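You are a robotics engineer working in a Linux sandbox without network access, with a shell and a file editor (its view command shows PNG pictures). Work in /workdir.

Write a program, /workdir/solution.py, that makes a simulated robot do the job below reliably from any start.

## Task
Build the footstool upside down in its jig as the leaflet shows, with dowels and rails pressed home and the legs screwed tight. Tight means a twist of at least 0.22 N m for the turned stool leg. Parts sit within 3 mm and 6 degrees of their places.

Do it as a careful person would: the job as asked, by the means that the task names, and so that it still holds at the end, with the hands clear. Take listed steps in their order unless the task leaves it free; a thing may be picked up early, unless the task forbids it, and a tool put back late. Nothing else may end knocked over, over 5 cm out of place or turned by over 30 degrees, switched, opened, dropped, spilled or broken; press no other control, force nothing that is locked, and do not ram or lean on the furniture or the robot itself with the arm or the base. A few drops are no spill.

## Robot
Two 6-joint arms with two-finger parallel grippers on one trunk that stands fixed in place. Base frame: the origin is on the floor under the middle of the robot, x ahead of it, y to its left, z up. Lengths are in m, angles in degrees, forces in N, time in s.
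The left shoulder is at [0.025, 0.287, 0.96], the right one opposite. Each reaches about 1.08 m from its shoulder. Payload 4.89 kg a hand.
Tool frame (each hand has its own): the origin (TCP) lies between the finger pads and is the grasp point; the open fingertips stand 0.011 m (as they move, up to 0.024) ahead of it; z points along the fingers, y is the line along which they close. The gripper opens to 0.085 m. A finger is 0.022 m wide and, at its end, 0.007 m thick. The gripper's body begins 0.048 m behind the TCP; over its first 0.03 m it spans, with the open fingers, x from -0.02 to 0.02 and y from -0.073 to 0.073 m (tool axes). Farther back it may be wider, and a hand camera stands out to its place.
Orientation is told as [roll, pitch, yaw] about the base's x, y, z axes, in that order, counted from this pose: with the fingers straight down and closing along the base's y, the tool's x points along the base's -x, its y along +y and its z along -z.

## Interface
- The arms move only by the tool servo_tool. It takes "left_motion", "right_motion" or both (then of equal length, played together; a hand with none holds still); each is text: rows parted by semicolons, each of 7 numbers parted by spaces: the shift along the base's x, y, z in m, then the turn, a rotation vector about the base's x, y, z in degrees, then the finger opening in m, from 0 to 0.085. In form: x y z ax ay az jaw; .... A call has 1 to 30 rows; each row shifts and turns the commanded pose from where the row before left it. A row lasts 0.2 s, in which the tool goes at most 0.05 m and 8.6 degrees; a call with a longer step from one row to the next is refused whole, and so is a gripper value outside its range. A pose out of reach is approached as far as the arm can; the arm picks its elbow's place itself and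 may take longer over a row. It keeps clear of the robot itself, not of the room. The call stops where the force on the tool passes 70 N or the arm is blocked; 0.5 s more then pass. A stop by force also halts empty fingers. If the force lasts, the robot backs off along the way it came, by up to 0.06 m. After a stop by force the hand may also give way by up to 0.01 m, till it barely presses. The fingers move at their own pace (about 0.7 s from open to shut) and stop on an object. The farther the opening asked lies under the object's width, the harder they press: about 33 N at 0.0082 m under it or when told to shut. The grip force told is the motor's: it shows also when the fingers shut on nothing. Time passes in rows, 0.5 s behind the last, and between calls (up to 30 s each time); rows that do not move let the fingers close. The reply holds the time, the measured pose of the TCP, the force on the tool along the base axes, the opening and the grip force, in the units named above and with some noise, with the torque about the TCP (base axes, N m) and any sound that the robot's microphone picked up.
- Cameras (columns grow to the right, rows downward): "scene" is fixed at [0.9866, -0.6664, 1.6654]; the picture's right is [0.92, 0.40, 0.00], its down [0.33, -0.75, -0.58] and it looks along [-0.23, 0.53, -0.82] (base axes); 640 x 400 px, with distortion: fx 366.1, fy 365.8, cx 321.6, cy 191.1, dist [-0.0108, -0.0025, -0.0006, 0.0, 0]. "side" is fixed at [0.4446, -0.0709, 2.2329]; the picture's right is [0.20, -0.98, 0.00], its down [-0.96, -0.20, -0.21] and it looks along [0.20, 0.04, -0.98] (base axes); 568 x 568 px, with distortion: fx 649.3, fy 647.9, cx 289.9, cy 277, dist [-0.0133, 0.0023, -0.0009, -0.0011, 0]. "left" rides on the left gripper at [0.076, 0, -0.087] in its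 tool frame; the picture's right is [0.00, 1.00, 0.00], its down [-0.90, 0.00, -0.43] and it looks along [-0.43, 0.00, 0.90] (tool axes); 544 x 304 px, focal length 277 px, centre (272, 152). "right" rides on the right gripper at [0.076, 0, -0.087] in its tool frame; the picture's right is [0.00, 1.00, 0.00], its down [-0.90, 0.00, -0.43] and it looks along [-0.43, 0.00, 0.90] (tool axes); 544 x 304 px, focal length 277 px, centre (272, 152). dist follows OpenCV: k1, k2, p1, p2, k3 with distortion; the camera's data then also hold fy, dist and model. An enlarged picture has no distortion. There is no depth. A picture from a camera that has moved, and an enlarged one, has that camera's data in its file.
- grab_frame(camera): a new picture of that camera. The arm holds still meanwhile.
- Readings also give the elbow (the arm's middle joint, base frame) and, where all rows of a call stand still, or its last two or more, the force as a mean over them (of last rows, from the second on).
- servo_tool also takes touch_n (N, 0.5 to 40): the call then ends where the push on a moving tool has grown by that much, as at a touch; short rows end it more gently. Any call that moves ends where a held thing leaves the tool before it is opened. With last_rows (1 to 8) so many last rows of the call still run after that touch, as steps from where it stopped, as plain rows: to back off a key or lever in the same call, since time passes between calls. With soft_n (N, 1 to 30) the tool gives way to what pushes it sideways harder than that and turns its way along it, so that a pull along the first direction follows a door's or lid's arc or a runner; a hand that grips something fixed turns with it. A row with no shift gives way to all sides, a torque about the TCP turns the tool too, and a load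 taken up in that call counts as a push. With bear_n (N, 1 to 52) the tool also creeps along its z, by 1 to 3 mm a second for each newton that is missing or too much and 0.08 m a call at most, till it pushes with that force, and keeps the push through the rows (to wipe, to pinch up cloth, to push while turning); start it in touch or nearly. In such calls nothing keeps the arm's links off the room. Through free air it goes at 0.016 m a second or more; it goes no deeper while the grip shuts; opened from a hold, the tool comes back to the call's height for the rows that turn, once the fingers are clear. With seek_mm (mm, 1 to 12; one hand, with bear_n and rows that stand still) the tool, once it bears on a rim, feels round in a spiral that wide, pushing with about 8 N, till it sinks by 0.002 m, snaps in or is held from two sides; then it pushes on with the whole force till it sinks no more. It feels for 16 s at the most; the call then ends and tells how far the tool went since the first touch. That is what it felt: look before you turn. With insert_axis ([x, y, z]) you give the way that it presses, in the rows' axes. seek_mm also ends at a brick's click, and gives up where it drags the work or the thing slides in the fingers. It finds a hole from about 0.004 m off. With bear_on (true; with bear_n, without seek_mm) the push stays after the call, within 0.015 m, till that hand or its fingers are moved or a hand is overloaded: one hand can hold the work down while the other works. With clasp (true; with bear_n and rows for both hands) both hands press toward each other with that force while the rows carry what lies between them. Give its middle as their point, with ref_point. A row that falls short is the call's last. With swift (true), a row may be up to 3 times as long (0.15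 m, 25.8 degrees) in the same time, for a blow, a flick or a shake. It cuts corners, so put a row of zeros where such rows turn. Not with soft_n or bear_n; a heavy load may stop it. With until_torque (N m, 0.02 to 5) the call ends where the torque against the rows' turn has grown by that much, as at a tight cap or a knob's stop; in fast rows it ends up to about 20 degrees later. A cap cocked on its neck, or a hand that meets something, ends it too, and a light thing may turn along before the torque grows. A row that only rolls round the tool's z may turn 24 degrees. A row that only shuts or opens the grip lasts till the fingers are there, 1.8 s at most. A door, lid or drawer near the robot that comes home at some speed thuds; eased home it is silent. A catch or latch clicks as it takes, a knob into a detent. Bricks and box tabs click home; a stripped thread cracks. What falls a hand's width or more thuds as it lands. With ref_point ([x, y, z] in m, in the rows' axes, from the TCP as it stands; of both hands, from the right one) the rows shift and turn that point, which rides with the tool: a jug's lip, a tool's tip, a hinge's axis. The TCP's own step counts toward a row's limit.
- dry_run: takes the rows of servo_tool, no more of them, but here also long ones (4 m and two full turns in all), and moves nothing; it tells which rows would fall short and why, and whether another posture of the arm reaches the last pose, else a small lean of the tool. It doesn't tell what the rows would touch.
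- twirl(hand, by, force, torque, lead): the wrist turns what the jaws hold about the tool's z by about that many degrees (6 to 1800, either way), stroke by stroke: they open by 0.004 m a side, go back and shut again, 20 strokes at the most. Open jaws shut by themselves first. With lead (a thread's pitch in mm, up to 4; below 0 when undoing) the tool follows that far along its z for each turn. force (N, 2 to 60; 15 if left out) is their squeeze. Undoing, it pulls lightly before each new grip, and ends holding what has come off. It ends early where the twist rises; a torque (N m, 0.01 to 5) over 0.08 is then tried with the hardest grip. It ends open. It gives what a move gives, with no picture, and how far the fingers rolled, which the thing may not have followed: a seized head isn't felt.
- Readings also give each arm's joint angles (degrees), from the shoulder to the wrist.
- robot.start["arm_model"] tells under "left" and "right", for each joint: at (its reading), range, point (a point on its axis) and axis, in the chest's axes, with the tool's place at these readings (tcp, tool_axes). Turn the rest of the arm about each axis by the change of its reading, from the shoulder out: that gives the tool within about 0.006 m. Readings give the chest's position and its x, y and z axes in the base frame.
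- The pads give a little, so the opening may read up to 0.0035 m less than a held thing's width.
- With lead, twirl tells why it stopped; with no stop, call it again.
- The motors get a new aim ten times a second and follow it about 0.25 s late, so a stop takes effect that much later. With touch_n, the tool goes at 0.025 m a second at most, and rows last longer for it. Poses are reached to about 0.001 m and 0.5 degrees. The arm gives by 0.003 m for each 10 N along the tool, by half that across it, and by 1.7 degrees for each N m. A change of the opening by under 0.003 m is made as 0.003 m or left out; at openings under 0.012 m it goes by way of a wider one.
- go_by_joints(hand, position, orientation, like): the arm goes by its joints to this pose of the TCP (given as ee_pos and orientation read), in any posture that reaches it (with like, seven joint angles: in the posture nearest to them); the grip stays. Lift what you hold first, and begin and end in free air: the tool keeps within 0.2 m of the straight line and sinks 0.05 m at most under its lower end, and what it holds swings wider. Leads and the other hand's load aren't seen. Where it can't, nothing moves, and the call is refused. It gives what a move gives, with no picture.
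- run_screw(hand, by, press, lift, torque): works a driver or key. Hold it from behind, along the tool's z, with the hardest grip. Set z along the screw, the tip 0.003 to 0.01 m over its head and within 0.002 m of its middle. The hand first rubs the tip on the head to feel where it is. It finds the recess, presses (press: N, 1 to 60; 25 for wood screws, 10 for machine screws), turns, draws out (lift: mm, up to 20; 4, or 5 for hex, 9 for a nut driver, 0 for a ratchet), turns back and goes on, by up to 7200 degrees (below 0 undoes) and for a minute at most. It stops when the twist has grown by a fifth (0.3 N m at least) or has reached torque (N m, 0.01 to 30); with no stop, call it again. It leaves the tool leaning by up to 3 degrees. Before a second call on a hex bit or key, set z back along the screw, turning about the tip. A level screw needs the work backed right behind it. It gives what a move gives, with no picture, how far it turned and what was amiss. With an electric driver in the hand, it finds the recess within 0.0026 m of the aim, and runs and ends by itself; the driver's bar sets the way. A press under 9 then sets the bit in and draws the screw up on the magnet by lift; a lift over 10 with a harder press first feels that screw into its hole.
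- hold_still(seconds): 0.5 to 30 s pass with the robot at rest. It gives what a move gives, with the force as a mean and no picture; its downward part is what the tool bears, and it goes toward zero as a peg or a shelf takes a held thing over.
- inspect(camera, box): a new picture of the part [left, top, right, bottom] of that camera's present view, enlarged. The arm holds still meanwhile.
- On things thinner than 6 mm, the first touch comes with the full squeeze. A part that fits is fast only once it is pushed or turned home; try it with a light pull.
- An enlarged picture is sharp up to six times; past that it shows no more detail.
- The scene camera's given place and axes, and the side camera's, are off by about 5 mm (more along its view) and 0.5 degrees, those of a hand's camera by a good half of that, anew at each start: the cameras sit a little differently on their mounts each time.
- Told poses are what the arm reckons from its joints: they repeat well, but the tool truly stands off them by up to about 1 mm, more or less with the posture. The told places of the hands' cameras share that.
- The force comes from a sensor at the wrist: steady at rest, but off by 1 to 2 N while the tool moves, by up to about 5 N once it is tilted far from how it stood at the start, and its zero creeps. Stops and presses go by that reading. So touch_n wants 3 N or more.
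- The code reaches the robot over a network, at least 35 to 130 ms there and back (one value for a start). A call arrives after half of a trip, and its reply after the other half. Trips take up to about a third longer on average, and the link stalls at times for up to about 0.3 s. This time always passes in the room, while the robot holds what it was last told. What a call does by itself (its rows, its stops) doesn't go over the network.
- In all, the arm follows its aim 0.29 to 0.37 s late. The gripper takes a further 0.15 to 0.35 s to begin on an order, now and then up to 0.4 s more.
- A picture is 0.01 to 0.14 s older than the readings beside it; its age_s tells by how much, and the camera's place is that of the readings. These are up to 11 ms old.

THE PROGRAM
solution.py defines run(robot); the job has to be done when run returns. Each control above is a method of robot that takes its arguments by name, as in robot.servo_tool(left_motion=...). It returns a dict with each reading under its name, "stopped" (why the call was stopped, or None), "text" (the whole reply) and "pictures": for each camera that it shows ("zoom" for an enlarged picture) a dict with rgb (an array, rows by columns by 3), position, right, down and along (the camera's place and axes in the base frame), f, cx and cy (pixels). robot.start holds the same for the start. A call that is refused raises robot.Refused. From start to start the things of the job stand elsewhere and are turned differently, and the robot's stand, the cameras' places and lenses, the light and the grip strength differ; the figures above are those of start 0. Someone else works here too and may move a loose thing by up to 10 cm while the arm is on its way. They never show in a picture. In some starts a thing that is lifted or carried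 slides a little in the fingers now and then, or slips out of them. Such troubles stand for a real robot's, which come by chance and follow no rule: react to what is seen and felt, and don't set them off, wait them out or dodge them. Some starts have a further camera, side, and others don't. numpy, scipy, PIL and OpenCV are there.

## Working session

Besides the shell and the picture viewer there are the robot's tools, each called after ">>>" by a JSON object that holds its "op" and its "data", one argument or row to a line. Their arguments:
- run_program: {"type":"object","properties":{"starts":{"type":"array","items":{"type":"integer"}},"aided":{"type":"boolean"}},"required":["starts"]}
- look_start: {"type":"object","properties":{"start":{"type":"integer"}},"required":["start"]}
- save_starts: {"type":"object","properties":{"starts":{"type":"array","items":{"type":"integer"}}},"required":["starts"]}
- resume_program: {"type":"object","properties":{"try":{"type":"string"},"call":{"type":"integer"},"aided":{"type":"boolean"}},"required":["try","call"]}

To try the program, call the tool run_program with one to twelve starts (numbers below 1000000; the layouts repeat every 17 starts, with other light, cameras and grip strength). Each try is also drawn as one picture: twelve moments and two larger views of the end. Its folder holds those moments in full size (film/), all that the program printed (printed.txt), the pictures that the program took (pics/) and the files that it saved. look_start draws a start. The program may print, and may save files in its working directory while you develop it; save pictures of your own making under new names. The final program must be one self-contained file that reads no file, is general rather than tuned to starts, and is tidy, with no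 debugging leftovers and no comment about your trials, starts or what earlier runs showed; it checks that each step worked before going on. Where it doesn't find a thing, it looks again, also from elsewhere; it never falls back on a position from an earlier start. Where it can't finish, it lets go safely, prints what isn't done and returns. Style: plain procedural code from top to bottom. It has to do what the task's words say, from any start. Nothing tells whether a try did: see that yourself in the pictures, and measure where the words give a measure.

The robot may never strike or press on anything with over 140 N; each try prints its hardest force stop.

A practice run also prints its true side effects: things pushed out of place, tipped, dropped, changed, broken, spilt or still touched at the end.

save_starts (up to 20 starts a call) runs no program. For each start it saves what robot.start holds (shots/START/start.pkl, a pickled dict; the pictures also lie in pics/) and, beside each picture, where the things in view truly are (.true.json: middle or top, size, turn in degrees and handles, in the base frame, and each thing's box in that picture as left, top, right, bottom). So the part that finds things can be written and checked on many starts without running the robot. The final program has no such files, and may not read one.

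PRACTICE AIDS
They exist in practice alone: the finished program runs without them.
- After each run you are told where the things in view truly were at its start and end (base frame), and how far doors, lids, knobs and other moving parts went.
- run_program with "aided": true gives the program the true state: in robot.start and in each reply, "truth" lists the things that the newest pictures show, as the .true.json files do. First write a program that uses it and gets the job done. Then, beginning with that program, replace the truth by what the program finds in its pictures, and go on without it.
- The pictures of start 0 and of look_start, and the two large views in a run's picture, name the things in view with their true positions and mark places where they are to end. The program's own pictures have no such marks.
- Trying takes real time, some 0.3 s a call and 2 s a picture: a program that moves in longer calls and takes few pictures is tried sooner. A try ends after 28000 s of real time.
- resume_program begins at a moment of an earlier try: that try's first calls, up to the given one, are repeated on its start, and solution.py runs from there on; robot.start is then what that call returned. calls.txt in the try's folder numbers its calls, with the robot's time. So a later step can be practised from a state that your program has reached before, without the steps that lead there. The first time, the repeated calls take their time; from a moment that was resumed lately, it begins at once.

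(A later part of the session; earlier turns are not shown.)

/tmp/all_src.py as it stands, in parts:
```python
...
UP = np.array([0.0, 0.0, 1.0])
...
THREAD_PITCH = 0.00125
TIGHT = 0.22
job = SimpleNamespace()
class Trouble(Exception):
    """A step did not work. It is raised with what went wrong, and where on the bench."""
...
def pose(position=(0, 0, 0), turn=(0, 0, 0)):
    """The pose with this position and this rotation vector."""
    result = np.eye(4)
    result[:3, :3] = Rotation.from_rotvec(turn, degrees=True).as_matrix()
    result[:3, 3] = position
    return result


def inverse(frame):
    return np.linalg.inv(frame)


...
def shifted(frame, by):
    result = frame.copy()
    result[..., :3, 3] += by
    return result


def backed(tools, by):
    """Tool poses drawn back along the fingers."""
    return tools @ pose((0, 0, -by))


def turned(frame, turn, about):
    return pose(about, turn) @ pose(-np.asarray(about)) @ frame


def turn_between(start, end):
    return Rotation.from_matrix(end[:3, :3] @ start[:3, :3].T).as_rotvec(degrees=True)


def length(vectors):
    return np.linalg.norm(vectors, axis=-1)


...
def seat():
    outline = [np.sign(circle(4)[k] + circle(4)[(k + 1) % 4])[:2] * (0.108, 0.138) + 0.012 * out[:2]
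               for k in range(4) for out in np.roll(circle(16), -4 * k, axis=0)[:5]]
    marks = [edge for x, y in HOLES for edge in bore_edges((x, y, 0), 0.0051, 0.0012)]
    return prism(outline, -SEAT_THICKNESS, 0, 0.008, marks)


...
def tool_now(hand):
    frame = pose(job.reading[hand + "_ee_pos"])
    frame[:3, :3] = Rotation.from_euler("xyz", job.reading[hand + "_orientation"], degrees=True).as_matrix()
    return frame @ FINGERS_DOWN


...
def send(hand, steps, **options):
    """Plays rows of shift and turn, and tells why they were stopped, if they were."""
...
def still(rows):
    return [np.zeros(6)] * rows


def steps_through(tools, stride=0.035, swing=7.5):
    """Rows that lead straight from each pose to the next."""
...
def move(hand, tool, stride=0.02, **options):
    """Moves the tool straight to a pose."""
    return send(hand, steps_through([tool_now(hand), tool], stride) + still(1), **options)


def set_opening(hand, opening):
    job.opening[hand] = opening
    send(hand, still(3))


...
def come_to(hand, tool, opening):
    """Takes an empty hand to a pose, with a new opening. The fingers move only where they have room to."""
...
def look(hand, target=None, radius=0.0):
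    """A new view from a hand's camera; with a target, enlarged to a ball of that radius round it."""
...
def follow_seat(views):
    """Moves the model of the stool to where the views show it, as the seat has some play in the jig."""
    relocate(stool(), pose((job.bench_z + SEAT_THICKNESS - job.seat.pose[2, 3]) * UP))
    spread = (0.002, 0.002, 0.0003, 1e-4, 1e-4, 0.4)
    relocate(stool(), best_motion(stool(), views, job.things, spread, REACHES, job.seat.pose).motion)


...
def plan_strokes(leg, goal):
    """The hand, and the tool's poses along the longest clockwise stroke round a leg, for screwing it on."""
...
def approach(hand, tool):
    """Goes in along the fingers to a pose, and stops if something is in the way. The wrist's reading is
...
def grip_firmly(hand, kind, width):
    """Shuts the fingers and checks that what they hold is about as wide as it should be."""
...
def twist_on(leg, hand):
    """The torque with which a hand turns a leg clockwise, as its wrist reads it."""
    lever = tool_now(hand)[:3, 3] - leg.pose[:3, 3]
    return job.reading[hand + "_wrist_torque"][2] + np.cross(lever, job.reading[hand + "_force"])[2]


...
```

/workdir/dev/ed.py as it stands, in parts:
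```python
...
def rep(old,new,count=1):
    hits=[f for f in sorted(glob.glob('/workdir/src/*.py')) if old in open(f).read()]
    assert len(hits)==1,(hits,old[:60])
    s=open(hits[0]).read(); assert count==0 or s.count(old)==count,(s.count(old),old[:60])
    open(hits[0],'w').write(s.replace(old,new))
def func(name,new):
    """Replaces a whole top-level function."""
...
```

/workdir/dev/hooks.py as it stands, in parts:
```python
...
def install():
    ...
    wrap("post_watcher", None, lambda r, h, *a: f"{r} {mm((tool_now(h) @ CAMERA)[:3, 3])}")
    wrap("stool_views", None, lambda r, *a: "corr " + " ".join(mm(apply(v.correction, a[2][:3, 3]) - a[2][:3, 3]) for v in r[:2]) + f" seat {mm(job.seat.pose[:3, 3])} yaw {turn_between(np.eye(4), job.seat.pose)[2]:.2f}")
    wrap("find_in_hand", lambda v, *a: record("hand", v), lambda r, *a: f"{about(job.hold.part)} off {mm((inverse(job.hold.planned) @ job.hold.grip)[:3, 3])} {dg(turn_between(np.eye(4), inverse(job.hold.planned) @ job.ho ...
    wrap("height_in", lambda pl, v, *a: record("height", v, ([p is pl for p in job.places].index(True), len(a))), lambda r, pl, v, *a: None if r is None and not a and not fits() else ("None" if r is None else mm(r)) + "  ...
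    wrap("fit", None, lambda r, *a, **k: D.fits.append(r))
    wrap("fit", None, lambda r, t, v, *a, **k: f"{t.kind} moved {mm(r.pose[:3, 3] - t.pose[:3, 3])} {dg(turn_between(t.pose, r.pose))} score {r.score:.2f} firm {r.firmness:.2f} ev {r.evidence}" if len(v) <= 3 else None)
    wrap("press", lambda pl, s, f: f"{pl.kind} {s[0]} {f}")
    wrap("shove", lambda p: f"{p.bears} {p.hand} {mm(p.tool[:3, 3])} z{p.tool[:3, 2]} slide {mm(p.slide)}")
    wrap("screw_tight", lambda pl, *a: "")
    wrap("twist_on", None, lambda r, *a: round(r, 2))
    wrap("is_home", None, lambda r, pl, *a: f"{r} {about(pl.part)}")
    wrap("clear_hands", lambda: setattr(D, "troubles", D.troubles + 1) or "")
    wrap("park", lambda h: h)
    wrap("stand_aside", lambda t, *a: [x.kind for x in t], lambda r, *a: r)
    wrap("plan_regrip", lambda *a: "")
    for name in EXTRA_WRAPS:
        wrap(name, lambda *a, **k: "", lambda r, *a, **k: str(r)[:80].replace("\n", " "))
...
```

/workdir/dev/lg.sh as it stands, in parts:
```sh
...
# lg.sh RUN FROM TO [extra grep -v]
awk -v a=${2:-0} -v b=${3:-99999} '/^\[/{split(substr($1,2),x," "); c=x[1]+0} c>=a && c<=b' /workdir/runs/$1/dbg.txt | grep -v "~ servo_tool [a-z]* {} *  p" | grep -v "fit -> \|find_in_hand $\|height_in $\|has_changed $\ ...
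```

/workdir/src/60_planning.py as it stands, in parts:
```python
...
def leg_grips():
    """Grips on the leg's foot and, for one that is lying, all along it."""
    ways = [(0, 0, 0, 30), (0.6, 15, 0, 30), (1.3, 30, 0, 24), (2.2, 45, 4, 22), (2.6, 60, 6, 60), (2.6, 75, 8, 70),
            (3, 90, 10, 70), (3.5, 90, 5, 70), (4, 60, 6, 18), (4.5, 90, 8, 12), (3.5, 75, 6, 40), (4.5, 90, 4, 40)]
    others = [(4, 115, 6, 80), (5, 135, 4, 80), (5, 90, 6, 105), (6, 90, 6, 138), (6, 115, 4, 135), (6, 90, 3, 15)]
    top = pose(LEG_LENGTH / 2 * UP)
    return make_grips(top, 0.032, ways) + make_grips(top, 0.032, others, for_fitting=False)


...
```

```bash
cd /workdir; sed -n 1345,1440p runs/024_start22/dbg.txt | cut -c1-250 | sed -e 's/; the commanded pose now lies.*tool got//'; cat src/55_stock.py
```

```text
[839 t=1841 cpu=164]   height_in 
[839 t=1841 cpu=164]     fit -> leg moved (-0.2,0.1,-0.9) (-0.2,0.1,0.0) score 0.67 firm 0.65 ev 135
[839 t=1841 cpu=164]     fit -> leg moved (-0.2,0.0,-4.4) (-0.1,-0.0,-0.0) score 0.65 firm 0.38 ev 135
[839 t=1841 cpu=164]     fit -> leg moved (-0.4,-0.0,-7.3) (-0.0,-0.1,-0.0) score 0.63 firm 0.35 ev 131
[839 t=1841 cpu=164]   height_in -> (0.1) [3: s0.67 f0.65 n135]
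[839 t=1841 cpu=164] is_home -> True leg(719.3,148.7,863.8) z[0. 0. 1.] 
[839 t=1841 cpu=164] === STEP {'dowel': 8, 'long rail': 2, 'short rail': 2, 'block': 4, 'leg': 3}
[839 t=1841 cpu=164] pick right leg(928.7,-259.3,781.8) z[ 0.014  1.    -0.   ]  grip(cost 2.6 tilt 75 p(-14.5,-0.0,11.0) lean 0) cost 5.3 goal (719.7,-51.3,863.8)
[840 t=1848 cpu=164]   ~ servo_tool right {}   p (880.9,-167.9,977.8) F (-0.6,-1.1,0.4) M [ 0.13 -0.09 -0.05] w (40.7)
[841 t=1851 cpu=164]   ~ servo_tool right {}   p (909.5,-231.8,872.8) F (-0.3,-0.5,1.4) M [ 0.12 -0.03  0.02] w (40.3)
[842 t=1851 cpu=164]   fit -> leg moved (-0.3,-0.4,0.1) (-1.2,0.0,0.6) score 0.80 firm 0.82 ev 112
[842 t=1851 cpu=164]   has_changed 
[843 t=1855 cpu=164]   ~ servo_tool right {'touch_n': 5}   p (928.6,-244.9,808.5) F (-0.4,-0.2,1.1) M [ 0.08 -0.04 -0.01] w (40.3)
[844 t=1857 cpu=164]   ~ servo_tool right {'touch_n': 5}   p (928.5,-248.4,796.3) F (-0.3,-0.4,1.2) M [ 0.08 -0.02  0.02] w (40.3)
[845 t=1859 cpu=164]   ~ servo_tool right {}   p (928.5,-248.3,796.4) F (-0.2,-0.4,1.6) M [ 0.03 -0.01  0.  ] w (32.8)
[846 t=1860 cpu=164]   ~ servo_tool right {}   p (928.5,-248.1,816.3) F (-0.2,-0.8,0.1) M [ 0.17 -0.01 -0.03] w (32.8)
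[846 t=1860 cpu=164] pick -> width (32.8) look s0.80 n112 moved (-0.3,-0.4,0.1)
[846 t=1860 cpu=164] set_in leg (719.7,-51.3,863.8)
[847 t=1863 cpu=164]   ~ servo_tool right {} STOP:stopped in row 12 (right hand): the held thing left the tool; the commanded pose is now the measured one  p (802.5,-166.5,862.7) F (-1.7,-1.5,-0.9) M [ 0.21 -0.16 -0.21] w (0.0)
[847 t=1863 cpu=164] set_in TROUBLE a leg slipped out of the fingers
[847 t=1863 cpu=164] clear_hands 
[847 t=1863 cpu=164] look_again (797.1,-169.0,845.2)
[847 t=1863 cpu=164]   park left
[848 t=1868 cpu=164]     ~ servo_tool left {}   p (449.8,499.3,1039.4) F (-0.8,-0.2,0.8) M [ 0.02 -0.1   0.05] w (39.7)
[849 t=1871 cpu=164]   ~ servo_tool right {}   p (810.8,-67.8,990.1) F (-0.2,-0.3,0.8) M [ 0.08 -0.05 -0.03] w (0.0)
[851 t=1874 cpu=164]   ~ servo_tool right {}   p (701.9,-137.1,989.5) F (0.2,-0.7,0.6) M [ 0.12  0.07 -0.01] w (0.0)
[853 t=1876 cpu=164]   ~ servo_tool right {}   p (768.4,-290.9,978.9) F (-1.9,-2.0,-0.6) M [ 0.26 -0.25 -0.19] w (0.0)
[855 t=1881 cpu=164]   ~ servo_tool right {}   p (862.6,-245.1,989.8) F (-0.7,-1.4,-0.3) M [ 0.17 -0.09 -0.07] w (0.0)
[856 t=1881 cpu=165]   take_stock 4
[856 t=1881 cpu=165]     height_in 
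[856 t=1881 cpu=167] look_again -> missing []
   leg(736.3,-285.4,756.7) z[-0.895  0.445 -0.031] 
[856 t=1881 cpu=167] === STEP {'dowel': 8, 'long rail': 2, 'short rail': 2, 'block': 4, 'leg': 3}
[856 t=1881 cpu=167] pick right leg(736.3,-285.4,756.7) z[-0.895  0.445 -0.031]  grip(cost 1.6 tilt 30 p(-11.7,0.0,71.2) lean 0) cost 3.6 goal (720.6,-51.2,863.6)
[857 t=1890 cpu=167]   ~ servo_tool right {}   p (588.7,-226.6,803.4) F (-0.2,-1.2,3.1) M [0.32 0.24 0.17] w (39.9)
[858 t=1890 cpu=167]   fit -> leg moved (-0.1,0.6,0.2) (-0.2,-0.4,-0.1) score 0.79 firm 0.76 ev 121
[859 t=1895 cpu=167]   ~ servo_tool right {'touch_n': 5}   p (663.3,-248.1,771.5) F (-0.8,-0.8,3.0) M [0.28 0.21 0.16] w (39.9)
[860 t=1896 cpu=167]   ~ servo_tool right {'touch_n': 5}   p (672.8,-252.9,765.7) F (-0.6,-0.9,3.0) M [0.3  0.18 0.18] w (39.9)
[861 t=1898 cpu=167]   ~ servo_tool right {}   p (672.8,-252.9,765.8) F (-0.5,-1.0,3.2) M [0.31 0.18 0.21] w (29.2)
[862 t=1900 cpu=167]   ~ servo_tool right {} STOP:stopped in row 4 (right hand): the held thing left the tool; the commanded pose is now the measured one  p (672.7,-252.6,789.0) F (-0.4,-0.9,8.3) M [0.29 0.13 0.19] w (0.0)
[862 t=1900 cpu=167] pick TROUBLE a leg slipped out of the fingers
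[862 t=1900 cpu=167] clear_hands 
[862 t=1900 cpu=167] look_again (736.2,-284.4,780.4)
[862 t=1900 cpu=167]   park left
[863 t=1902 cpu=167]   ~ servo_tool right {} STOP:stopped in row 5 (right hand): the held thing left the tool; the commanded pose is now the measured one  p (733.2,-204.0,808.7) F (-0.2,-0.9,2.8) M [0.29 0.18 0.13] w (0.0)
[863 t=1902 cpu=167] look_again TROUBLE the right arm did not get through: stopped in row 5 (right hand): the held thing left the tool; the commanded pose is now the measured one
[863 t=1902 cpu=167] clear_hands 
[863 t=1902 cpu=167] look_again (733.2,-204.0,808.7)
[863 t=1902 cpu=167]   park left
[864 t=1905 cpu=167]   ~ servo_tool right {}   p (695.6,-67.1,968.9) F (0.4,-0.7,1.8) M [0.24 0.1  0.02] w (0.0)
[866 t=1908 cpu=167]   ~ servo_tool right {}   p (569.6,-145.0,945.9) F (0.1,-1.2,2.7) M [0.25 0.22 0.15] w (0.0)
[868 t=1912 cpu=168]   ~ servo_tool right {}   p (630.4,-288.9,974.3) F (-0.4,-1.5,0.7) M [ 0.18 -0.03  0.11] w (0.0)
[870 t=1914 cpu=168]   ~ servo_tool right {}   p (781.4,-297.7,987.4) F (-1.4,-1.7,-0.4) M [ 0.24 -0.19 -0.09] w (0.0)
[871 t=1914 cpu=168]   take_stock 4
[871 t=1914 cpu=168]     height_in 
[871 t=1914 cpu=170] look_again -> missing []
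   leg(756.7,-269.1,756.7) z[-0.876  0.48  -0.032] 
[871 t=1914 cpu=170] === STEP {'dowel': 8, 'long rail': 2, 'short rail': 2, 'block': 4, 'leg': 3}
[871 t=1914 cpu=170] pick right leg(756.7,-269.1,756.7) z[-0.876  0.48  -0.032]  grip(cost 1.6 tilt 30 p(-11.7,0.0,71.2) lean 0) cost 3.6 goal (720.4,-50.7,863.5)
[872 t=1922 cpu=170]   ~ servo_tool right {}   p (613.2,-206.8,803.9) F (-0.5,-1.0,3.4) M [0.31 0.24 0.18] w (39.9)
[873 t=1922 cpu=170]   fit -> leg moved (-0.0,-0.1,0.2) (-0.2,-0.4,-0.0) score 0.79 firm 0.77 ev 122
[874 t=1926 cpu=170]   ~ servo_tool right {'touch_n': 5}   p (684.4,-229.4,770.6) F (-0.9,-1.4,3.3) M [0.36 0.23 0.25] w (39.9)
[875 t=1927 cpu=170]   ~ servo_tool right {'touch_n': 5}   p (694.2,-235.5,766.2) F (-0.5,-1.2,3.3) M [0.33 0.26 0.21] w (39.9)
[876 t=1929 cpu=170]   ~ servo_tool right {}   p (694.2,-235.5,766.3) F (-0.9,-1.4,3.4) M [0.33 0.24 0.22] w (28.8)
[877 t=1931 cpu=170]   ~ servo_tool right {}   p (694.2,-235.3,786.2) F (-0.2,-1.1,2.3) M [0.35 0.3  0.14] w (28.8)
[877 t=1931 cpu=170] pick -> width (28.8) look s0.79 n122 moved (-0.0,-0.1,0.2)
[877 t=1931 cpu=170] set_in leg (720.4,-50.7,863.5)
[878 t=1932 cpu=170]   ~ servo_tool right {} STOP:stopped in row 5 (right hand): the held thing left the tool; the commanded pose is now the measured one  p (705.0,-223.9,821.6) F (-0.5,-1.3,2.8) M [0.32 0.2  0.18] w (0.0)
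[878 t=1932 cpu=170] set_in TROUBLE a leg slipped out of the fingers
[878 t=1932 cpu=170] clear_hands 
[878 t=1932 cpu=170] look_again (766.5,-258.6,809.6)
[878 t=1932 cpu=170]   park left
[879 t=1935 cpu=170]   ~ servo_tool right {}   p (739.9,-121.0,970.4) F (0.0,-0.6,2.0) M [ 0.25  0.06 -0.01] w (0.0)
[881 t=1938 cpu=170]   ~ servo_tool right {}   p (607.9,-190.5,946.8) F (-0.2,-1.2,2.3) M [0.25 0.17 0.15] w (0.0)
[883 t=1942 cpu=170]   ~ servo_tool right {}   p (654.7,-335.7,972.3) F (-0.5,-1.5,1.1) M [0.16 0.01 0.1 ] w (0.0)
[885 t=1944 cpu=171]   ~ servo_tool right {}   p (805.0,-360.1,986.7) F (-1.2,-1.7,-0.4) M [ 0.23 -0.19 -0.08] w (0.0)
[886 t=1944 cpu=171]   take_stock 4
[886 t=1944 cpu=171]     height_in 
[886 t=1944 cpu=173] look_again -> missing []
   leg(757.1,-247.4,756.6) z[-0.89   0.456 -0.031] 
[886 t=1944 cpu=173] === STEP {'dowel': 8, 'long rail': 2, 'short rail': 2, 'block': 4, 'leg': 3}
[886 t=1944 cpu=173] pick right leg(757.1,-247.4,756.6) z[-0.89   0.456 -0.031]  grip(cost 1.6 tilt 30 p(-11.7,0.0,71.2) lean 0) cost 3.6 goal (720.3,-51.0,863.8)
[887 t=1952 cpu=173]   ~ servo_tool right {}   p (611.1,-188.6,803.8) F (-0.4,-0.5,3.2) M [0.28 0.27 0.09] w (39.9)
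[888 t=1952 cpu=173]   fit -> leg moved (-0.0,0.1,0.2) (-0.2,-0.3,-0.0) score 0.79 firm 0.77 ev 122
[889 t=1956 cpu=173]   ~ servo_tool right {'touch_n': 5}   p (683.8,-210.2,772.5) F (-0.7,-1.2,3.3) M [0.33 0.23 0.2 ] w (39.9)
[890 t=1958 cpu=173]   ~ servo_tool right {'touch_n': 5}   p (693.1,-214.7,765.5) F (-0.8,-1.2,3.0) M [0.32 0.21 0.2 ] w (39.9)
[891 t=1960 cpu=173]   ~ servo_tool right {}   p (693.1,-214.7,765.6) F (-0.8,-1.3,3.0) M [0.29 0.24 0.18] w (29.2)
[892 t=1961 cpu=173]   ~ servo_tool right {}   p (693.3,-214.7,786.1) F (-0.6,-1.4,2.4) M [0.34 0.26 0.2 ] w (29.2)
[892 t=1961 cpu=173] pick -> width (29.2) look s0.79 n122 moved (-0.0,0.1,0.2)
[892 t=1961 cpu=173] set_in leg (720.3,-51.0,863.8)
[893 t=1968 cpu=173]   ~ servo_tool right {}   p (711.5,-56.3,992.0) F (-0.5,-1.9,0.4) M [ 0.19 -0.03  0.12] w (29.2)
[894 t=1969 cpu=173]   ~ servo_tool right {}   p (710.5,-56.4,972.3) F (-0.7,-1.9,0.4) M [ 0.21 -0.03  0.11] w (29.2)
[895 t=1970 cpu=173]   ~ servo_tool right {}   p (710.5,-56.6,961.8) F (-0.7,-2.0,0.4) M [ 0.2  -0.03  0.12] w (29.2)
[896 t=1976 cpu=173]     ~ servo_tool left {}   p (642.6,60.9,906.3) F (1.3,-0.5,-0.6) M [0.11 0.19 0.02] w (39.7)
[896 t=1976 cpu=173]   post_watcher -> True (595.2,166.2,907.3)
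[898 t=1976 cpu=174]   stool_views -> corr (0.0,0.0,0.0) (-0.7,0.1,0.1) seat (789.5,48.7,758.0) yaw 0.01
# ---------------------------------------------------------------- keeping the model of the bench true

LANES = (-0.48, -0.27, -0.06, 0.2, 0.48)
ROWS = ((0.52, 0.74, -0.04), (0.76, 0.74, 0.06), (0.74, 0.96, -0.06), (0.97, 0.96, 0.04))
OTHER_LANES = (-0.64, -0.38, -0.16, 0.08, 0.34, 0.64)
OTHER_ROWS = ((0.45, 0.66, 0.04), (0.88, 0.74, -0.04), (0.84, 1.08, 0.04))


def relocate(group, motion):
    for thing in group:
        thing.pose = motion @ thing.pose


def steady(part):
    """Takes the noise out of the pose of a part that stands or lies level on the bench or the seat."""
    axis = part.pose[:3, 2]
    level_axis = np.sign(axis[2]) * UP if abs(axis[2]) > 0.7 else unit(axis * (1, 1, 0))
    level = turned(part.pose, np.degrees(np.cross(axis, level_axis)), part.pose[:3, 3])
    if length(apply(level, part.shape.corners) - apply(part.pose, part.shape.corners)).max() < 0.0022:
        part.pose = level
    for ground in (job.bench_z, job.bench_z + SEAT_THICKNESS):
        if abs(bottom_of(part) - ground) < 0.002:
            part.pose = shifted(part.pose, (ground - bottom_of(part)) * UP)


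def follow_seat(views):
    """Moves the model of the stool to where the views show it, as the seat has some play in the jig."""
    relocate(stool(), pose((job.bench_z + SEAT_THICKNESS - job.seat.pose[2, 3]) * UP))
    spread = (0.002, 0.002, 0.0003, 1e-4, 1e-4, 0.4)
    relocate(stool(), best_motion(stool(), views, job.things, spread, REACHES, job.seat.pose).motion)


def height_in(place, views, part=None):
    """How high over its place the views show a part that is engaged there; None if they show none."""
    goal, found = job.seat.pose @ place.local, []
    probe = part or new_thing(place.kind, goal)
    believed = probe.pose
    for height in np.arange(0.001, HANDLING[place.kind].engaged + 0.004, 0.004):
        probe.pose = shifted(goal, height * UP)
        found.append(fit(probe, views, (0.0005, 0.0005, 0.003, 0.15, 0.15, 0.5), REACHES[1:]))
    probe.pose = believed
    best = max(found, key=lambda thing: thing.score + 0.3 * thing.firmness)
    offsets = apply(best.pose, best.shape.corners) - apply(goal, best.shape.corners)
    lowest = best.shape.corners[:, 2] < best.shape.corners[:, 2].min() + 0.002
    plain = best.score * (1 + 12 / (best.evidence + 3)) > (0.36 if place.kind == "dowel" else 0.52)
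    if not plain or length(offsets[lowest, :2].mean(axis=0)) > 0.003 or not is_upright(best):
        return None
    return offsets[:, 2].mean() + np.ptp(offsets[:, 2]) / 4


def take_stock(views, area, thorough):
    """Brings the model up to date with new views: what is still there, what has gone and what is new."""
    follow_seat(views)
    for thing in loose(*RESTS):
        spread = LYING if thing.kind == "dowel" and abs(thing.pose[2, 2]) < 0.02 else UPRIGHT
        found = weigh(fit(thing, views, spread if thing.kind in PARTS else LEVEL), views, without(job.things, thing))
        if found.score < (0.42 if found.evidence > 100 else -0.2):
            job.things = without(job.things, thing, *thing.fittings)
        elif found.evidence > 100:
            relocate([thing] + thing.fittings, found.pose @ inverse(thing.pose))
    for place in open_places():
        goal = job.seat.pose @ place.local
        if sum(in_view(view, new_thing(place.kind, goal)) for view in views) >= 3:
            job.things, place.part = without(job.things, place.part), None
            height = height_in(place, views) if missing(place.kind) else None
            if height is not None:
                place.part = new_thing(place.kind, shifted(goal, height * UP))
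                job.things.append(place.part)
    identify(views, area, thorough)
    for part in loose():
        if "rail" in part.kind:
            turn_holes_right(part, views)
        steady(part)
    job.just_looked = True


def open_places():
    """The places that are still to be done in the leaflet's present step."""
    to_do = [place for place in job.places if not place.done]
    return [place for place in to_do if place.kind == to_do[0].kind]


def look_again(spot):
    """Looks round a spot, and then farther afield for as long as something is missing."""
    spot = np.append(np.clip(spot[:2], (job.bench_front + 0.05, -0.6), (1.05, 0.6)), job.bench_z)
    lanes = sorted(LANES, key=lambda y: abs(y - spot[1]))
    near = length(grid(*map(np.arange, MAP_SIZE)) * CELL + MAP_CORNER - spot[:2]).reshape(MAP_SIZE) < 0.2
    views = look_round(spot, 0.32, [nearer_hand(spot)])
    take_stock(views, near, False)
    for kinds, some, rows in ((RESTS, lanes[:2], ROWS), (PARTS, lanes[2:], ROWS), (PARTS, OTHER_LANES, OTHER_ROWS)):
        if any(map(missing, kinds)):
            views += sweep(sorted(some), rows)
            take_stock(views, job.inset > 0, kinds is PARTS)


def survey():
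    """Finds the bench and the seat, calibrates the cameras on the seat, and finds all the other things."""
    views = []
    for lanes, rows in ((LANES, ROWS), (OTHER_LANES, OTHER_ROWS)):
        views += sweep(lanes, rows)
        find_bench(views)
        found = candidates("seat", RESTS["seat"], (0,), False, views, level_maps(views), job.inset > 0, 1)
        for seat_thing in found[:1]:
            calibrate(seat_thing, views)
            job.seat = seat_thing if fit(seat_thing, views, LEVEL).score > 0.4 else None
        if job.seat:
            break
    else:
        raise Trouble("the seat is not to be seen", None)
    job.things, job.bench_z = with_fittings(job.seat), job.seat.pose[2, 3] - SEAT_THICKNESS
    identify(views, job.inset > 0, True)
    views += look_round(job.seat.pose[:3, 3], 0.24)
    before = job.seat.pose
    calibrate(job.seat, views)
    job.seat.pose = pose(job.seat.pose[:3, 3], turn_between(np.eye(4), job.seat.pose) * UP)
    relocate(job.seat.fittings, job.seat.pose @ inverse(before))
    job.bench_z = job.seat.pose[2, 3] - SEAT_THICKNESS
    take_stock(views, job.inset > 0, True)
    if any(map(missing, PARTS)):
        take_stock(views + sweep(OTHER_LANES, OTHER_ROWS), job.inset > 0, True)


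def has_changed(view, spot):
    """Whether a view shows, near a spot, bare bench in place of a part or wood in place of the bench."""
    if any(bench_share(part, [view]) > 0.35 for part in loose() if distance(part, spot) < 0.15):
        return True
    camera, wood = camera_pose(view), view.masks[::3, ::3, 2] > 0
    pixels = 3 * np.argwhere(wood)[:, ::-1]
    rays = np.column_stack([(pixels - view.centre) / view.focal, np.ones(len(pixels))]) @ camera[:3, :3].T
    points = camera[:3, 3] + rays * (camera[2, 3] - job.bench_z) / np.maximum(-rays[:, 2:], 0.01)
    stray = np.zeros(wood.shape, dtype=np.uint8)
    stray[wood] = ((length(points - spot) < 0.15) & (job.inset[tuple(cells(points).T)] > 0.02)
                   & ~hidden(points, camera[:3, 3], job.things))
    return cv2.erode(stray, np.ones((4, 4))).sum() > 3
```

```bash
cd /workdir; sed -n 1,243p src/10_geometry.py
```

```text
"""Builds the footstool upside down in its jig: dowels, rails, corner blocks, legs.

The hand cameras are calibrated on the seat and find every part by fitting its outline in many
pictures. Grips and paths are checked against that model of the bench. While one hand sets a part,
the other one's camera watches from the side. Lengths are in metres, angles in degrees, and poses
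are 4 x 4 matrices in the base frame.
"""
import collections
import functools
from types import SimpleNamespace

import cv2
import numpy as np
from scipy.spatial.transform import Rotation

HANDS = ("left", "right")
OTHER = {"left": "right", "right": "left"}
UP = np.array([0.0, 0.0, 1.0])
OPEN = 0.085
BENCH_HEIGHT = 0.74

# The kit, in the seat's frame: origin in the middle of its upturned face, y along its length.
SEAT_THICKNESS = 0.018
HOLES = [(a * x, b * y) for x, y in ((0.10, 0.07), (0.04, 0.13)) for a in (1, -1) for b in (1, -1)]
STUDS = [(a * 0.07, b * 0.10) for a in (1, -1) for b in (1, -1)]
STUD_HEIGHT = 0.043
DOWEL_HEIGHT = 0.0175
RAIL_HEIGHT = 0.034
BLOCK_HEIGHT = 0.031
LEG_LENGTH = 0.150
THREAD_PITCH = 0.00125
TIGHT = 0.22

job = SimpleNamespace()


class Trouble(Exception):
    """A step did not work. It is raised with what went wrong, and where on the bench."""


# ---------------------------------------------------------------- geometry

def pose(position=(0, 0, 0), turn=(0, 0, 0)):
    """The pose with this position and this rotation vector."""
    result = np.eye(4)
    result[:3, :3] = Rotation.from_rotvec(turn, degrees=True).as_matrix()
    result[:3, 3] = position
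    return result


def inverse(frame):
    return np.linalg.inv(frame)


def apply(frame, points):
    """Points carried by one pose, or by each of a stack of poses."""
    return np.asarray(points) @ np.swapaxes(frame[..., :3, :3], -1, -2) + (
        frame[..., None, :3, 3] if frame.ndim > 2 else frame[:3, 3])


def shifted(frame, by):
    result = frame.copy()
    result[..., :3, 3] += by
    return result


def backed(tools, by):
    """Tool poses drawn back along the fingers."""
    return tools @ pose((0, 0, -by))


def turned(frame, turn, about):
    return pose(about, turn) @ pose(-np.asarray(about)) @ frame


def turn_between(start, end):
    return Rotation.from_matrix(end[:3, :3] @ start[:3, :3].T).as_rotvec(degrees=True)


def length(vectors):
    return np.linalg.norm(vectors, axis=-1)


def unit(vectors):
    return vectors / np.maximum(length(vectors), 1e-12)[..., None]


def dot(a, b):
    return np.sum(a * b, axis=-1)


def circle(count):
    """Unit vectors spread evenly round the z axis."""
    angles = np.arange(count) * 2 * np.pi / count
    return np.stack([np.cos(angles), np.sin(angles), 0 * angles], axis=1)


def grid(*axes):
    return np.stack(np.meshgrid(*axes, indexing="ij"), axis=-1).reshape(-1, len(axes))


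# ---------------------------------------------------------------- shapes

# A shape's solid is bounded by planes with these normals. Its edges are rows of a point, the
# edge's direction and the normals of the two faces that meet there.
FACETS = np.vstack([circle(16), unit(circle(16) + UP), unit(circle(16) - UP), UP, -UP])


def line_edges(start, end, face, other_face, spacing):
    count = max(3, int(length(end - start) / spacing))
    return [[start + (end - start) * (k + 0.5) / count, unit(end - start), face, other_face]
            for k in range(count)]


def ring_edges(middle, radius, face, other_face, count=20):
    """A level ring; the faces' normals are given as (outward, upward)."""
    return [[middle + radius * out, np.cross(UP, out), unit(face[0] * out + face[1] * UP),
             unit(other_face[0] * out + other_face[1] * UP)] for out in circle(count)]


def bore_edges(middle, radius, chamfer, side=1):
    """The two rims of a chamfered hole in a face that looks up (side 1) or down (side -1)."""
    middle = np.array(middle, dtype=float)
    return (ring_edges(middle, radius + chamfer, (0, side), (0, side), 12)
            + ring_edges(middle - side * chamfer * UP, radius, (-1, side), (-1, side)))


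def make_shape(corners, edges, core, profile=()):
    """Core points lie a little inside the shape, all over it."""
    return SimpleNamespace(corners=corners, radius=length(corners).max(), edges=np.array(edges), core=core,
                           bounds=(corners @ FACETS.T).max(axis=0), profile=np.array(profile))


def prism(outline, low, high, spacing=0.006, marks=()):
    """An upright prism over a counter-clockwise outline, with further edges on its faces."""
    ring = np.array([[x, y, 0.0] for x, y in outline])
    following = np.roll(ring, -1, axis=0)
    sides = unit(np.cross(following - ring, UP))
    edges = []
    for a, b, side, before in zip(ring, following, sides, np.roll(sides, 1, axis=0)):
        edges += line_edges(a + high * UP, b + high * UP, UP, side, spacing)
        edges += line_edges(a + low * UP, b + low * UP, -UP, side, spacing)
        if side @ before < 0.8:
            edges += line_edges(a + low * UP, a + high * UP, side, before, 0.005)
    core = np.array([point - 0.002 * (face + other_face) for point, _, face, other_face in edges[::3]])
    return make_shape(np.vstack([ring + low * UP, ring + high * UP]), edges + list(marks), core)


def box(x, y, z, spacing=0.006, marks=()):
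    outline = [(x / 2, y / 2), (-x / 2, y / 2), (-x / 2, -y / 2), (x / 2, -y / 2)]
    return prism(outline, -z / 2, z / 2, spacing, marks)


def lathe(outline, spacing, marks=()):
    """A turned shape from (height, radius) pairs; its profile holds these and their normals."""
    heights, radii = np.array(outline).T
    along = np.arange(heights[0] + spacing / 2, heights[-1], spacing)
    slope = (np.interp(along + 0.0003, heights, radii) - np.interp(along - 0.0003, heights, radii)) / 0.0006
    normals = unit(np.stack([np.ones_like(slope), -slope], axis=1))
    edges = (ring_edges(heights[0] * UP, radii[0], (0, -1), normals[0])
             + ring_edges(heights[-1] * UP, radii[-1], (0, 1), normals[-1]) + list(marks))
    corners = np.vstack([radius * circle(16) + height * UP for height, radius in outline])
    profile = np.column_stack([along, np.interp(along, heights, radii), normals])
    core = np.vstack([(radius - 0.002) * circle(6) + height * UP for height, radius, _, _ in profile[1:-1:3]])
    return make_shape(corners, edges, core, profile)


def rail(size, holes):
    marks = [edge for x in (-holes, holes) for edge in bore_edges((x, 0, -RAIL_HEIGHT / 2), 0.0052, 0.001, -1)]
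    return box(size, 0.02, RAIL_HEIGHT, 0.008, marks)


def seat():
    outline = [np.sign(circle(4)[k] + circle(4)[(k + 1) % 4])[:2] * (0.108, 0.138) + 0.012 * out[:2]
               for k in range(4) for out in np.roll(circle(16), -4 * k, axis=0)[:5]]
    marks = [edge for x, y in HOLES for edge in bore_edges((x, y, 0), 0.0051, 0.0012)]
    return prism(outline, -SEAT_THICKNESS, 0, 0.008, marks)


SHAPES = {
    "seat": seat(),
    "stud": lathe([(-STUD_HEIGHT / 2, 0.004), (STUD_HEIGHT / 2, 0.004)], 0.003),
    "stop": box(0.019, 0.044, 0.011),
    "dowel holder": box(0.076, 0.150, 0.0236, 0.008, [
        edge for x, y in grid((-0.0185, 0.0185), np.arange(-1.5, 2) * 0.037)
        for edge in ring_edges(np.array([x, y, 0.0118]), 0.0055, (0, 1), (0, 1), 8)]),
    "leg holder": box(0.260, 0.060, 0.018, 0.008),
    "peg": lathe([(-0.005, 0.0033), (0.005, 0.0033)], 0.003),
    "leaflet": box(0.299, 0.422, 0.004, 0.012),
    "dowel": lathe([(-0.015, 0.004), (-0.0135, 0.005), (0.0135, 0.005), (0.015, 0.004)], 0.0015),
    "long rail": rail(0.280, 0.07),
    "short rail": rail(0.179, 0.04),
    "block": prism([(-0.0422, -0.0142), (0.0422, -0.0142), (0.0072, 0.0208), (-0.0072, 0.0208)],
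                   -BLOCK_HEIGHT / 2, BLOCK_HEIGHT / 2, 0.004,
                   [edge for side in (1, -1)
                    for edge in bore_edges((0, 0, side * BLOCK_HEIGHT / 2), 0.0048, 0.001, side)]),
    "leg": lathe([(height / 1000 - LEG_LENGTH / 2, radius / 1000) for height, radius in (
        (0, 15.5), (3, 16.8), (8, 17.2), (17, 17.2), (21, 16.2), (26, 14.0), (31, 15.1), (38, 16.9),
        (46, 17.3), (55, 17.4), (118, 14.0), (128, 13.3), (136, 14.5), (143, 14.7), (150, 12.5))], 0.003),
}
PARTS = {"dowel": 8, "long rail": 2, "short rail": 2, "block": 4, "leg": 4}


def new_thing(kind, frame):
    return SimpleNamespace(kind=kind, shape=SHAPES[kind], pose=frame, score=1.0, fittings=[], tried=[], shifts=0,
                           stances={})


def without(things, *left_out):
    return [thing for thing in things if not any(thing is other for other in left_out)]


def stool():
    """The seat with its studs and the parts that are on it so far."""
    return [job.seat, *job.seat.fittings[:len(STUDS)], *(place.part for place in job.places if place.part)]


def loose(*kinds):
    return [thing for thing in without(job.things, *stool()) if thing.kind in (kinds or PARTS)]


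def distance(thing, points):
    """How far points lie outside a thing; negative inside it."""
    return (apply(inverse(thing.pose), points) @ FACETS.T - thing.shape.bounds).max(axis=-1)


def hidden(points, eye, things):
    """Which points cannot be seen from the eye because one of the things is in the way."""
    result = np.zeros(len(points), dtype=bool)
    rays = points - eye
    for thing in things:
        to_middle = thing.pose[:3, 3] - eye
        share = np.clip(rays @ to_middle / dot(rays, rays), 0, 1)
        near = np.flatnonzero(length(share[:, None] * rays - to_middle) < thing.shape.radius)
        if len(near):
            room = thing.shape.bounds - 0.0003 - FACETS @ apply(inverse(thing.pose), eye)
            speed = rays[near] @ thing.pose[:3, :3] @ FACETS.T + 1e-12
            enter = np.where(speed < 0, room / speed, 0).max(axis=1)
            leave = np.where(speed > 0, room / speed, 1 - 0.001 / length(rays[near])[:, None]).min(axis=1)
            result[near] |= enter < leave
    return result
```

```bash
cd /workdir/dev; cat ed.py; cat > e31.py <<'EOF'
from ed import *
func("screw_tight", '''def twist_slowly(leg, hand):
    """Turns a gripped leg on in small steps, lets go, and tells what twist it took at two of them at least."""
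    twists = []
    for _ in range(7):
        move(hand, turned(tool_now(hand), -2.5 * UP, leg.pose[:3, 3]))
        twists.append(twist_on(leg, hand))
    set_opening(hand, 0.04)
    return sorted(twists)[-2] - twist_on(leg, hand)


def screw_tight(place):
    """Turns a leg clockwise, stroke by stroke till it is snug, and then slowly well beyond what counts as tight."""
    leg, seat_before = place.part, job.seat.pose
    hand, stroke = plan_strokes(leg, job.seat.pose @ place.local)
    come_to(hand, backed(stroke[0], 0.05), 0.05)
    follow_seat([look(hand)])
    stroke = job.seat.pose @ inverse(seat_before) @ stroke
    angles = np.arange(len(stroke)) * length(turn_between(stroke[0], stroke[1]))
    sinking = (angles / 360 * THREAD_PITCH + np.minimum(angles / 60, 1) * 0.001)[:, None]
    rows, snug, wanted = steps_through(shifted(stroke, -sinking * UP), swing=8.5), False, TIGHT + 0.1
    approach(hand, stroke[0])
    for _ in range(int(7 * 360 / angles[-1]) + 6):
        grip_firmly(hand, "leg", 0.03)
        if snug:
            twist = twist_slowly(leg, hand)
            if twist > wanted:
                move(hand, backed(tool_now(hand), 0.05), 0.015)
                return hand
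            snug, wanted = twist > TIGHT / 2, max(wanted - 0.02, TIGHT + 0.04)
        else:
            snug = send(hand, rows, until_torque=TIGHT + 0.03) is not None
            set_opening(hand, 0.04)
        reached = np.argmin([length(turn_between(tool, tool_now(hand))) for tool in stroke])
        send(hand, steps_through([tool_now(hand), *stroke[reached::-1]], swing=8.5) + still(1))
    raise Trouble("the leg does not come tight", leg.pose[:3, 3])
''')
rep("(1.3, 30, 0, 24), (2.2, 45, 4, 22)", "(1.3, 30, 2, 22), (2.2, 45, 4, 22)")
EOF
PYTHONPATH=. python e31.py; cd ..; diff -r data/src_024 src; sed -n 120,260p dev/hooks.py
```

```text
import glob
def rep(old,new,count=1):
    hits=[f for f in sorted(glob.glob('/workdir/src/*.py')) if old in open(f).read()]
    assert len(hits)==1,(hits,old[:60])
    s=open(hits[0]).read(); assert count==0 or s.count(old)==count,(s.count(old),old[:60])
    open(hits[0],'w').write(s.replace(old,new))
def func(name,new):
    """Replaces a whole top-level function."""
    import re
    for f in sorted(glob.glob('/workdir/src/*.py')):
        s=open(f).read(); m=re.search(r'^def '+name+r'\(.*?(?=^\S|\Z)',s,re.S|re.M) if '\ndef '+name+'(' in '\n'+s else None
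        if m:
            i=m.start(); j=re.compile(r'^[^\s)]',re.M).search(s,s.index('\n',i)+1); j=j.start() if j else len(s)
            open(f,'w').write(s[:i]+(new.strip('\n')+'\n\n\n' if new.strip() else '')+s[j:]); return
    raise KeyError(name)
diff -r data/src_024/60_planning.py src/60_planning.py
76c76
<     ways = [(0, 0, 0, 30), (0.6, 15, 0, 30), (1.3, 30, 0, 24), (2.2, 45, 4, 22), (2.6, 60, 6, 60), (2.6, 75, 8, 70),
---
>     ways = [(0, 0, 0, 30), (0.6, 15, 0, 30), (1.3, 30, 2, 22), (2.2, 45, 4, 22), (2.6, 60, 6, 60), (2.6, 75, 8, 70),
diff -r data/src_024/70_handling.py src/70_handling.py
226a227,236
> def twist_slowly(leg, hand):
>     """Turns a gripped leg on in small steps, lets go, and tells what twist it took at two of them at least."""
>     twists = []
>     for _ in range(7):
>         move(hand, turned(tool_now(hand), -2.5 * UP, leg.pose[:3, 3]))
>         twists.append(twist_on(leg, hand))
>     set_opening(hand, 0.04)
>     return sorted(twists)[-2] - twist_on(leg, hand)
> 
> 
228c238
<     """Turns a leg clockwise, stroke by stroke, till the fingers twist it well beyond what counts as tight."""
---
>     """Turns a leg clockwise, stroke by stroke till it is snug, and then slowly well beyond what counts as tight."""
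236c246
<     rows, wanted = steps_through(shifted(stroke, -sinking * UP), swing=8.5), TIGHT + 0.12
---
>     rows, snug, wanted = steps_through(shifted(stroke, -sinking * UP), swing=8.5), False, TIGHT + 0.1
238c248
<     for _ in range(int(7 * 360 / angles[-1]) + 4):
---
>     for _ in range(int(7 * 360 / angles[-1]) + 6):
240c250,257
<         if not send(hand, rows, until_torque=TIGHT + 0.03):
---
>         if snug:
>             twist = twist_slowly(leg, hand)
>             if twist > wanted:
>                 move(hand, backed(tool_now(hand), 0.05), 0.015)
>                 return hand
>             snug, wanted = twist > TIGHT / 2, max(wanted - 0.02, TIGHT + 0.04)
>         else:
>             snug = send(hand, rows, until_torque=TIGHT + 0.03) is not None
242,251d258
<             send(hand, [-row for row in rows[::-1]] + still(1))
<             continue
<         twists = []
<         for _ in range(3):
<             move(hand, turned(tool_now(hand), -2.5 * UP, leg.pose[:3, 3]))
<             twists.append(twist_on(leg, hand))
<         set_opening(hand, 0.04)
<         if np.median(twists) - twist_on(leg, hand) > wanted:
<             move(hand, backed(tool_now(hand), 0.05), 0.015)
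<             return hand
253,254c260
<         send(hand, steps_through([tool_now(hand), *stroke[:reached + 1][::-1]], swing=8.5) + still(1))
<         wanted = max(wanted - 0.03, TIGHT + 0.04)
---
>         send(hand, steps_through([tool_now(hand), *stroke[reached::-1]], swing=8.5) + still(1))
        os.makedirs("rec", exist_ok=True)
        open(f"rec/{D.call:04d}_{tag}.pkl", "wb").write(pickle.dumps(dict(
            state=snapshot(), views=[(v.hand, v.call, v.reading, v.correction, v.picture) for v in views], extra=extra, truth=D.truth)))
    return ""


def _tag_view(v, hand, picture):
    v.call, v.reading = D.call, {k: x for k, x in job.reading.items() if k not in ("pictures", "arm_model", "truth", "text")}
    v.picture = {k: x for k, x in picture.items() if k != "rgb"}
    v.rgb = picture["rgb"]


def grip_text(grip):
    return f"grip(cost {grip.cost:.1f} tilt {np.degrees(np.arccos(-grip.pose[2, 2])):.0f} p{mm(grip.pose[:3, 3])} lean {length(turn_between(np.eye(4), grip.askew)):.0f})"


def install():
    wrap("read_picture", None, _tag_view)
    wrap("survey", lambda: "", lambda r: "\n   " + "\n   ".join(about(t) for t in loose()) + f"\n   missing {[(k, missing(k)) for k in RESTS if missing(k)]} seat {mm(job.seat.pose[:3, 3])}")
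    wrap("look_again", lambda s: mm(s), lambda r, s: f"missing {[(k, missing(k)) for k in RESTS if missing(k)]}\n   " + "\n   ".join(about(t) for t in loose() if length(t.pose[:2, 3] - s[:2]) < 0.2))
    wrap("take_stock", lambda v, *a: record("stock", v) + str(len(v)))
    wrap("pick", lambda p: f"{p.hand} {about(p.part)} {grip_text(p.grip)} cost {p.cost:.1f} goal {mm(p.goal[:3, 3])}", lambda r, p: f"width {mm(job.hold.width)} " + D.seen)
    wrap("has_changed", lambda v, s: record("changed", [v], s), lambda r, *a: r or None)
    wrap("fit", None, lambda r, t, v, *a, **k: setattr(D, "seen", f"look s{r.score:.2f} n{r.evidence} moved {mm(r.pose[:3, 3] - t.pose[:3, 3])}"))
    wrap("put_down", lambda g: mm(g[:3, 3]))
    wrap("set_in", lambda pl, g: f"{pl.kind} {mm(g[:3, 3])}", lambda r, pl, g: about(pl.part))
    wrap("post_watcher", None, lambda r, h, *a: f"{r} {mm((tool_now(h) @ CAMERA)[:3, 3])}")
    wrap("stool_views", None, lambda r, *a: "corr " + " ".join(mm(apply(v.correction, a[2][:3, 3]) - a[2][:3, 3]) for v in r[:2]) + f" seat {mm(job.seat.pose[:3, 3])} yaw {turn_between(np.eye(4), job.seat.pose)[2]:.2f}")
    wrap("find_in_hand", lambda v, *a: record("hand", v), lambda r, *a: f"{about(job.hold.part)} off {mm((inverse(job.hold.planned) @ job.hold.grip)[:3, 3])} {dg(turn_between(np.eye(4), inverse(job.hold.planned) @ job.hold.grip))} " + fits())
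    wrap("height_in", lambda pl, v, *a: record("height", v, ([p is pl for p in job.places].index(True), len(a))), lambda r, pl, v, *a: None if r is None and not a and not fits() else ("None" if r is None else mm(r)) + " " + fits())
    wrap("fit", None, lambda r, *a, **k: D.fits.append(r))
    wrap("fit", None, lambda r, t, v, *a, **k: f"{t.kind} moved {mm(r.pose[:3, 3] - t.pose[:3, 3])} {dg(turn_between(t.pose, r.pose))} score {r.score:.2f} firm {r.firmness:.2f} ev {r.evidence}" if len(v) <= 3 else None)
    wrap("press", lambda pl, s, f: f"{pl.kind} {s[0]} {f}")
    wrap("shove", lambda p: f"{p.bears} {p.hand} {mm(p.tool[:3, 3])} z{p.tool[:3, 2]} slide {mm(p.slide)}")
    wrap("screw_tight", lambda pl, *a: "")
    wrap("twist_on", None, lambda r, *a: round(r, 2))
    wrap("is_home", None, lambda r, pl, *a: f"{r} {about(pl.part)}")
    wrap("clear_hands", lambda: setattr(D, "troubles", D.troubles + 1) or "")
    wrap("park", lambda h: h)
    wrap("stand_aside", lambda t, *a: [x.kind for x in t], lambda r, *a: r)
    wrap("plan_regrip", lambda *a: "")
    for name in EXTRA_WRAPS:
        wrap(name, lambda *a, **k: "", lambda r, *a, **k: str(r)[:80].replace("\n", " "))
    step = globals()["next_step"]

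    def next_step_():
        os.makedirs("state", exist_ok=True)
        open(f"state/{D.call:04d}.bin", "wb").write(snapshot(True))
        log("=== STEP", {k: sum(int(p.done) for p in job.places if p.kind == k) for k in PARTS})
        if STOP_WHEN and eval(STOP_WHEN): raise SystemExit
        return step()
    globals()["next_step"] = next_step_


_real_run = run


def run(robot):
    D.f = open("dbg.txt", "w")
    D.truth = robot.start.get("truth")
    install()
    if STATE:
        def restore():
            s = loads(base64.b64decode(STATE))
            s["inset"] = np.float32(s["inset"]) * CELL
            D.call = s.pop("call"); s.pop("reading")
            vars(job).update(s)
        globals()["survey"] = restore
        robot.start.setdefault("pictures", {})
    try:
        exec(PRELUDE, globals())
        _real_run(Proxy(robot))
    except SystemExit:
        pass
    except Exception:
        log(traceback.format_exc()); print(traceback.format_exc()[-1500:])
    log("END", {k: sum(int(p.done) for p in job.places if p.kind == k) for k in PARTS})
```

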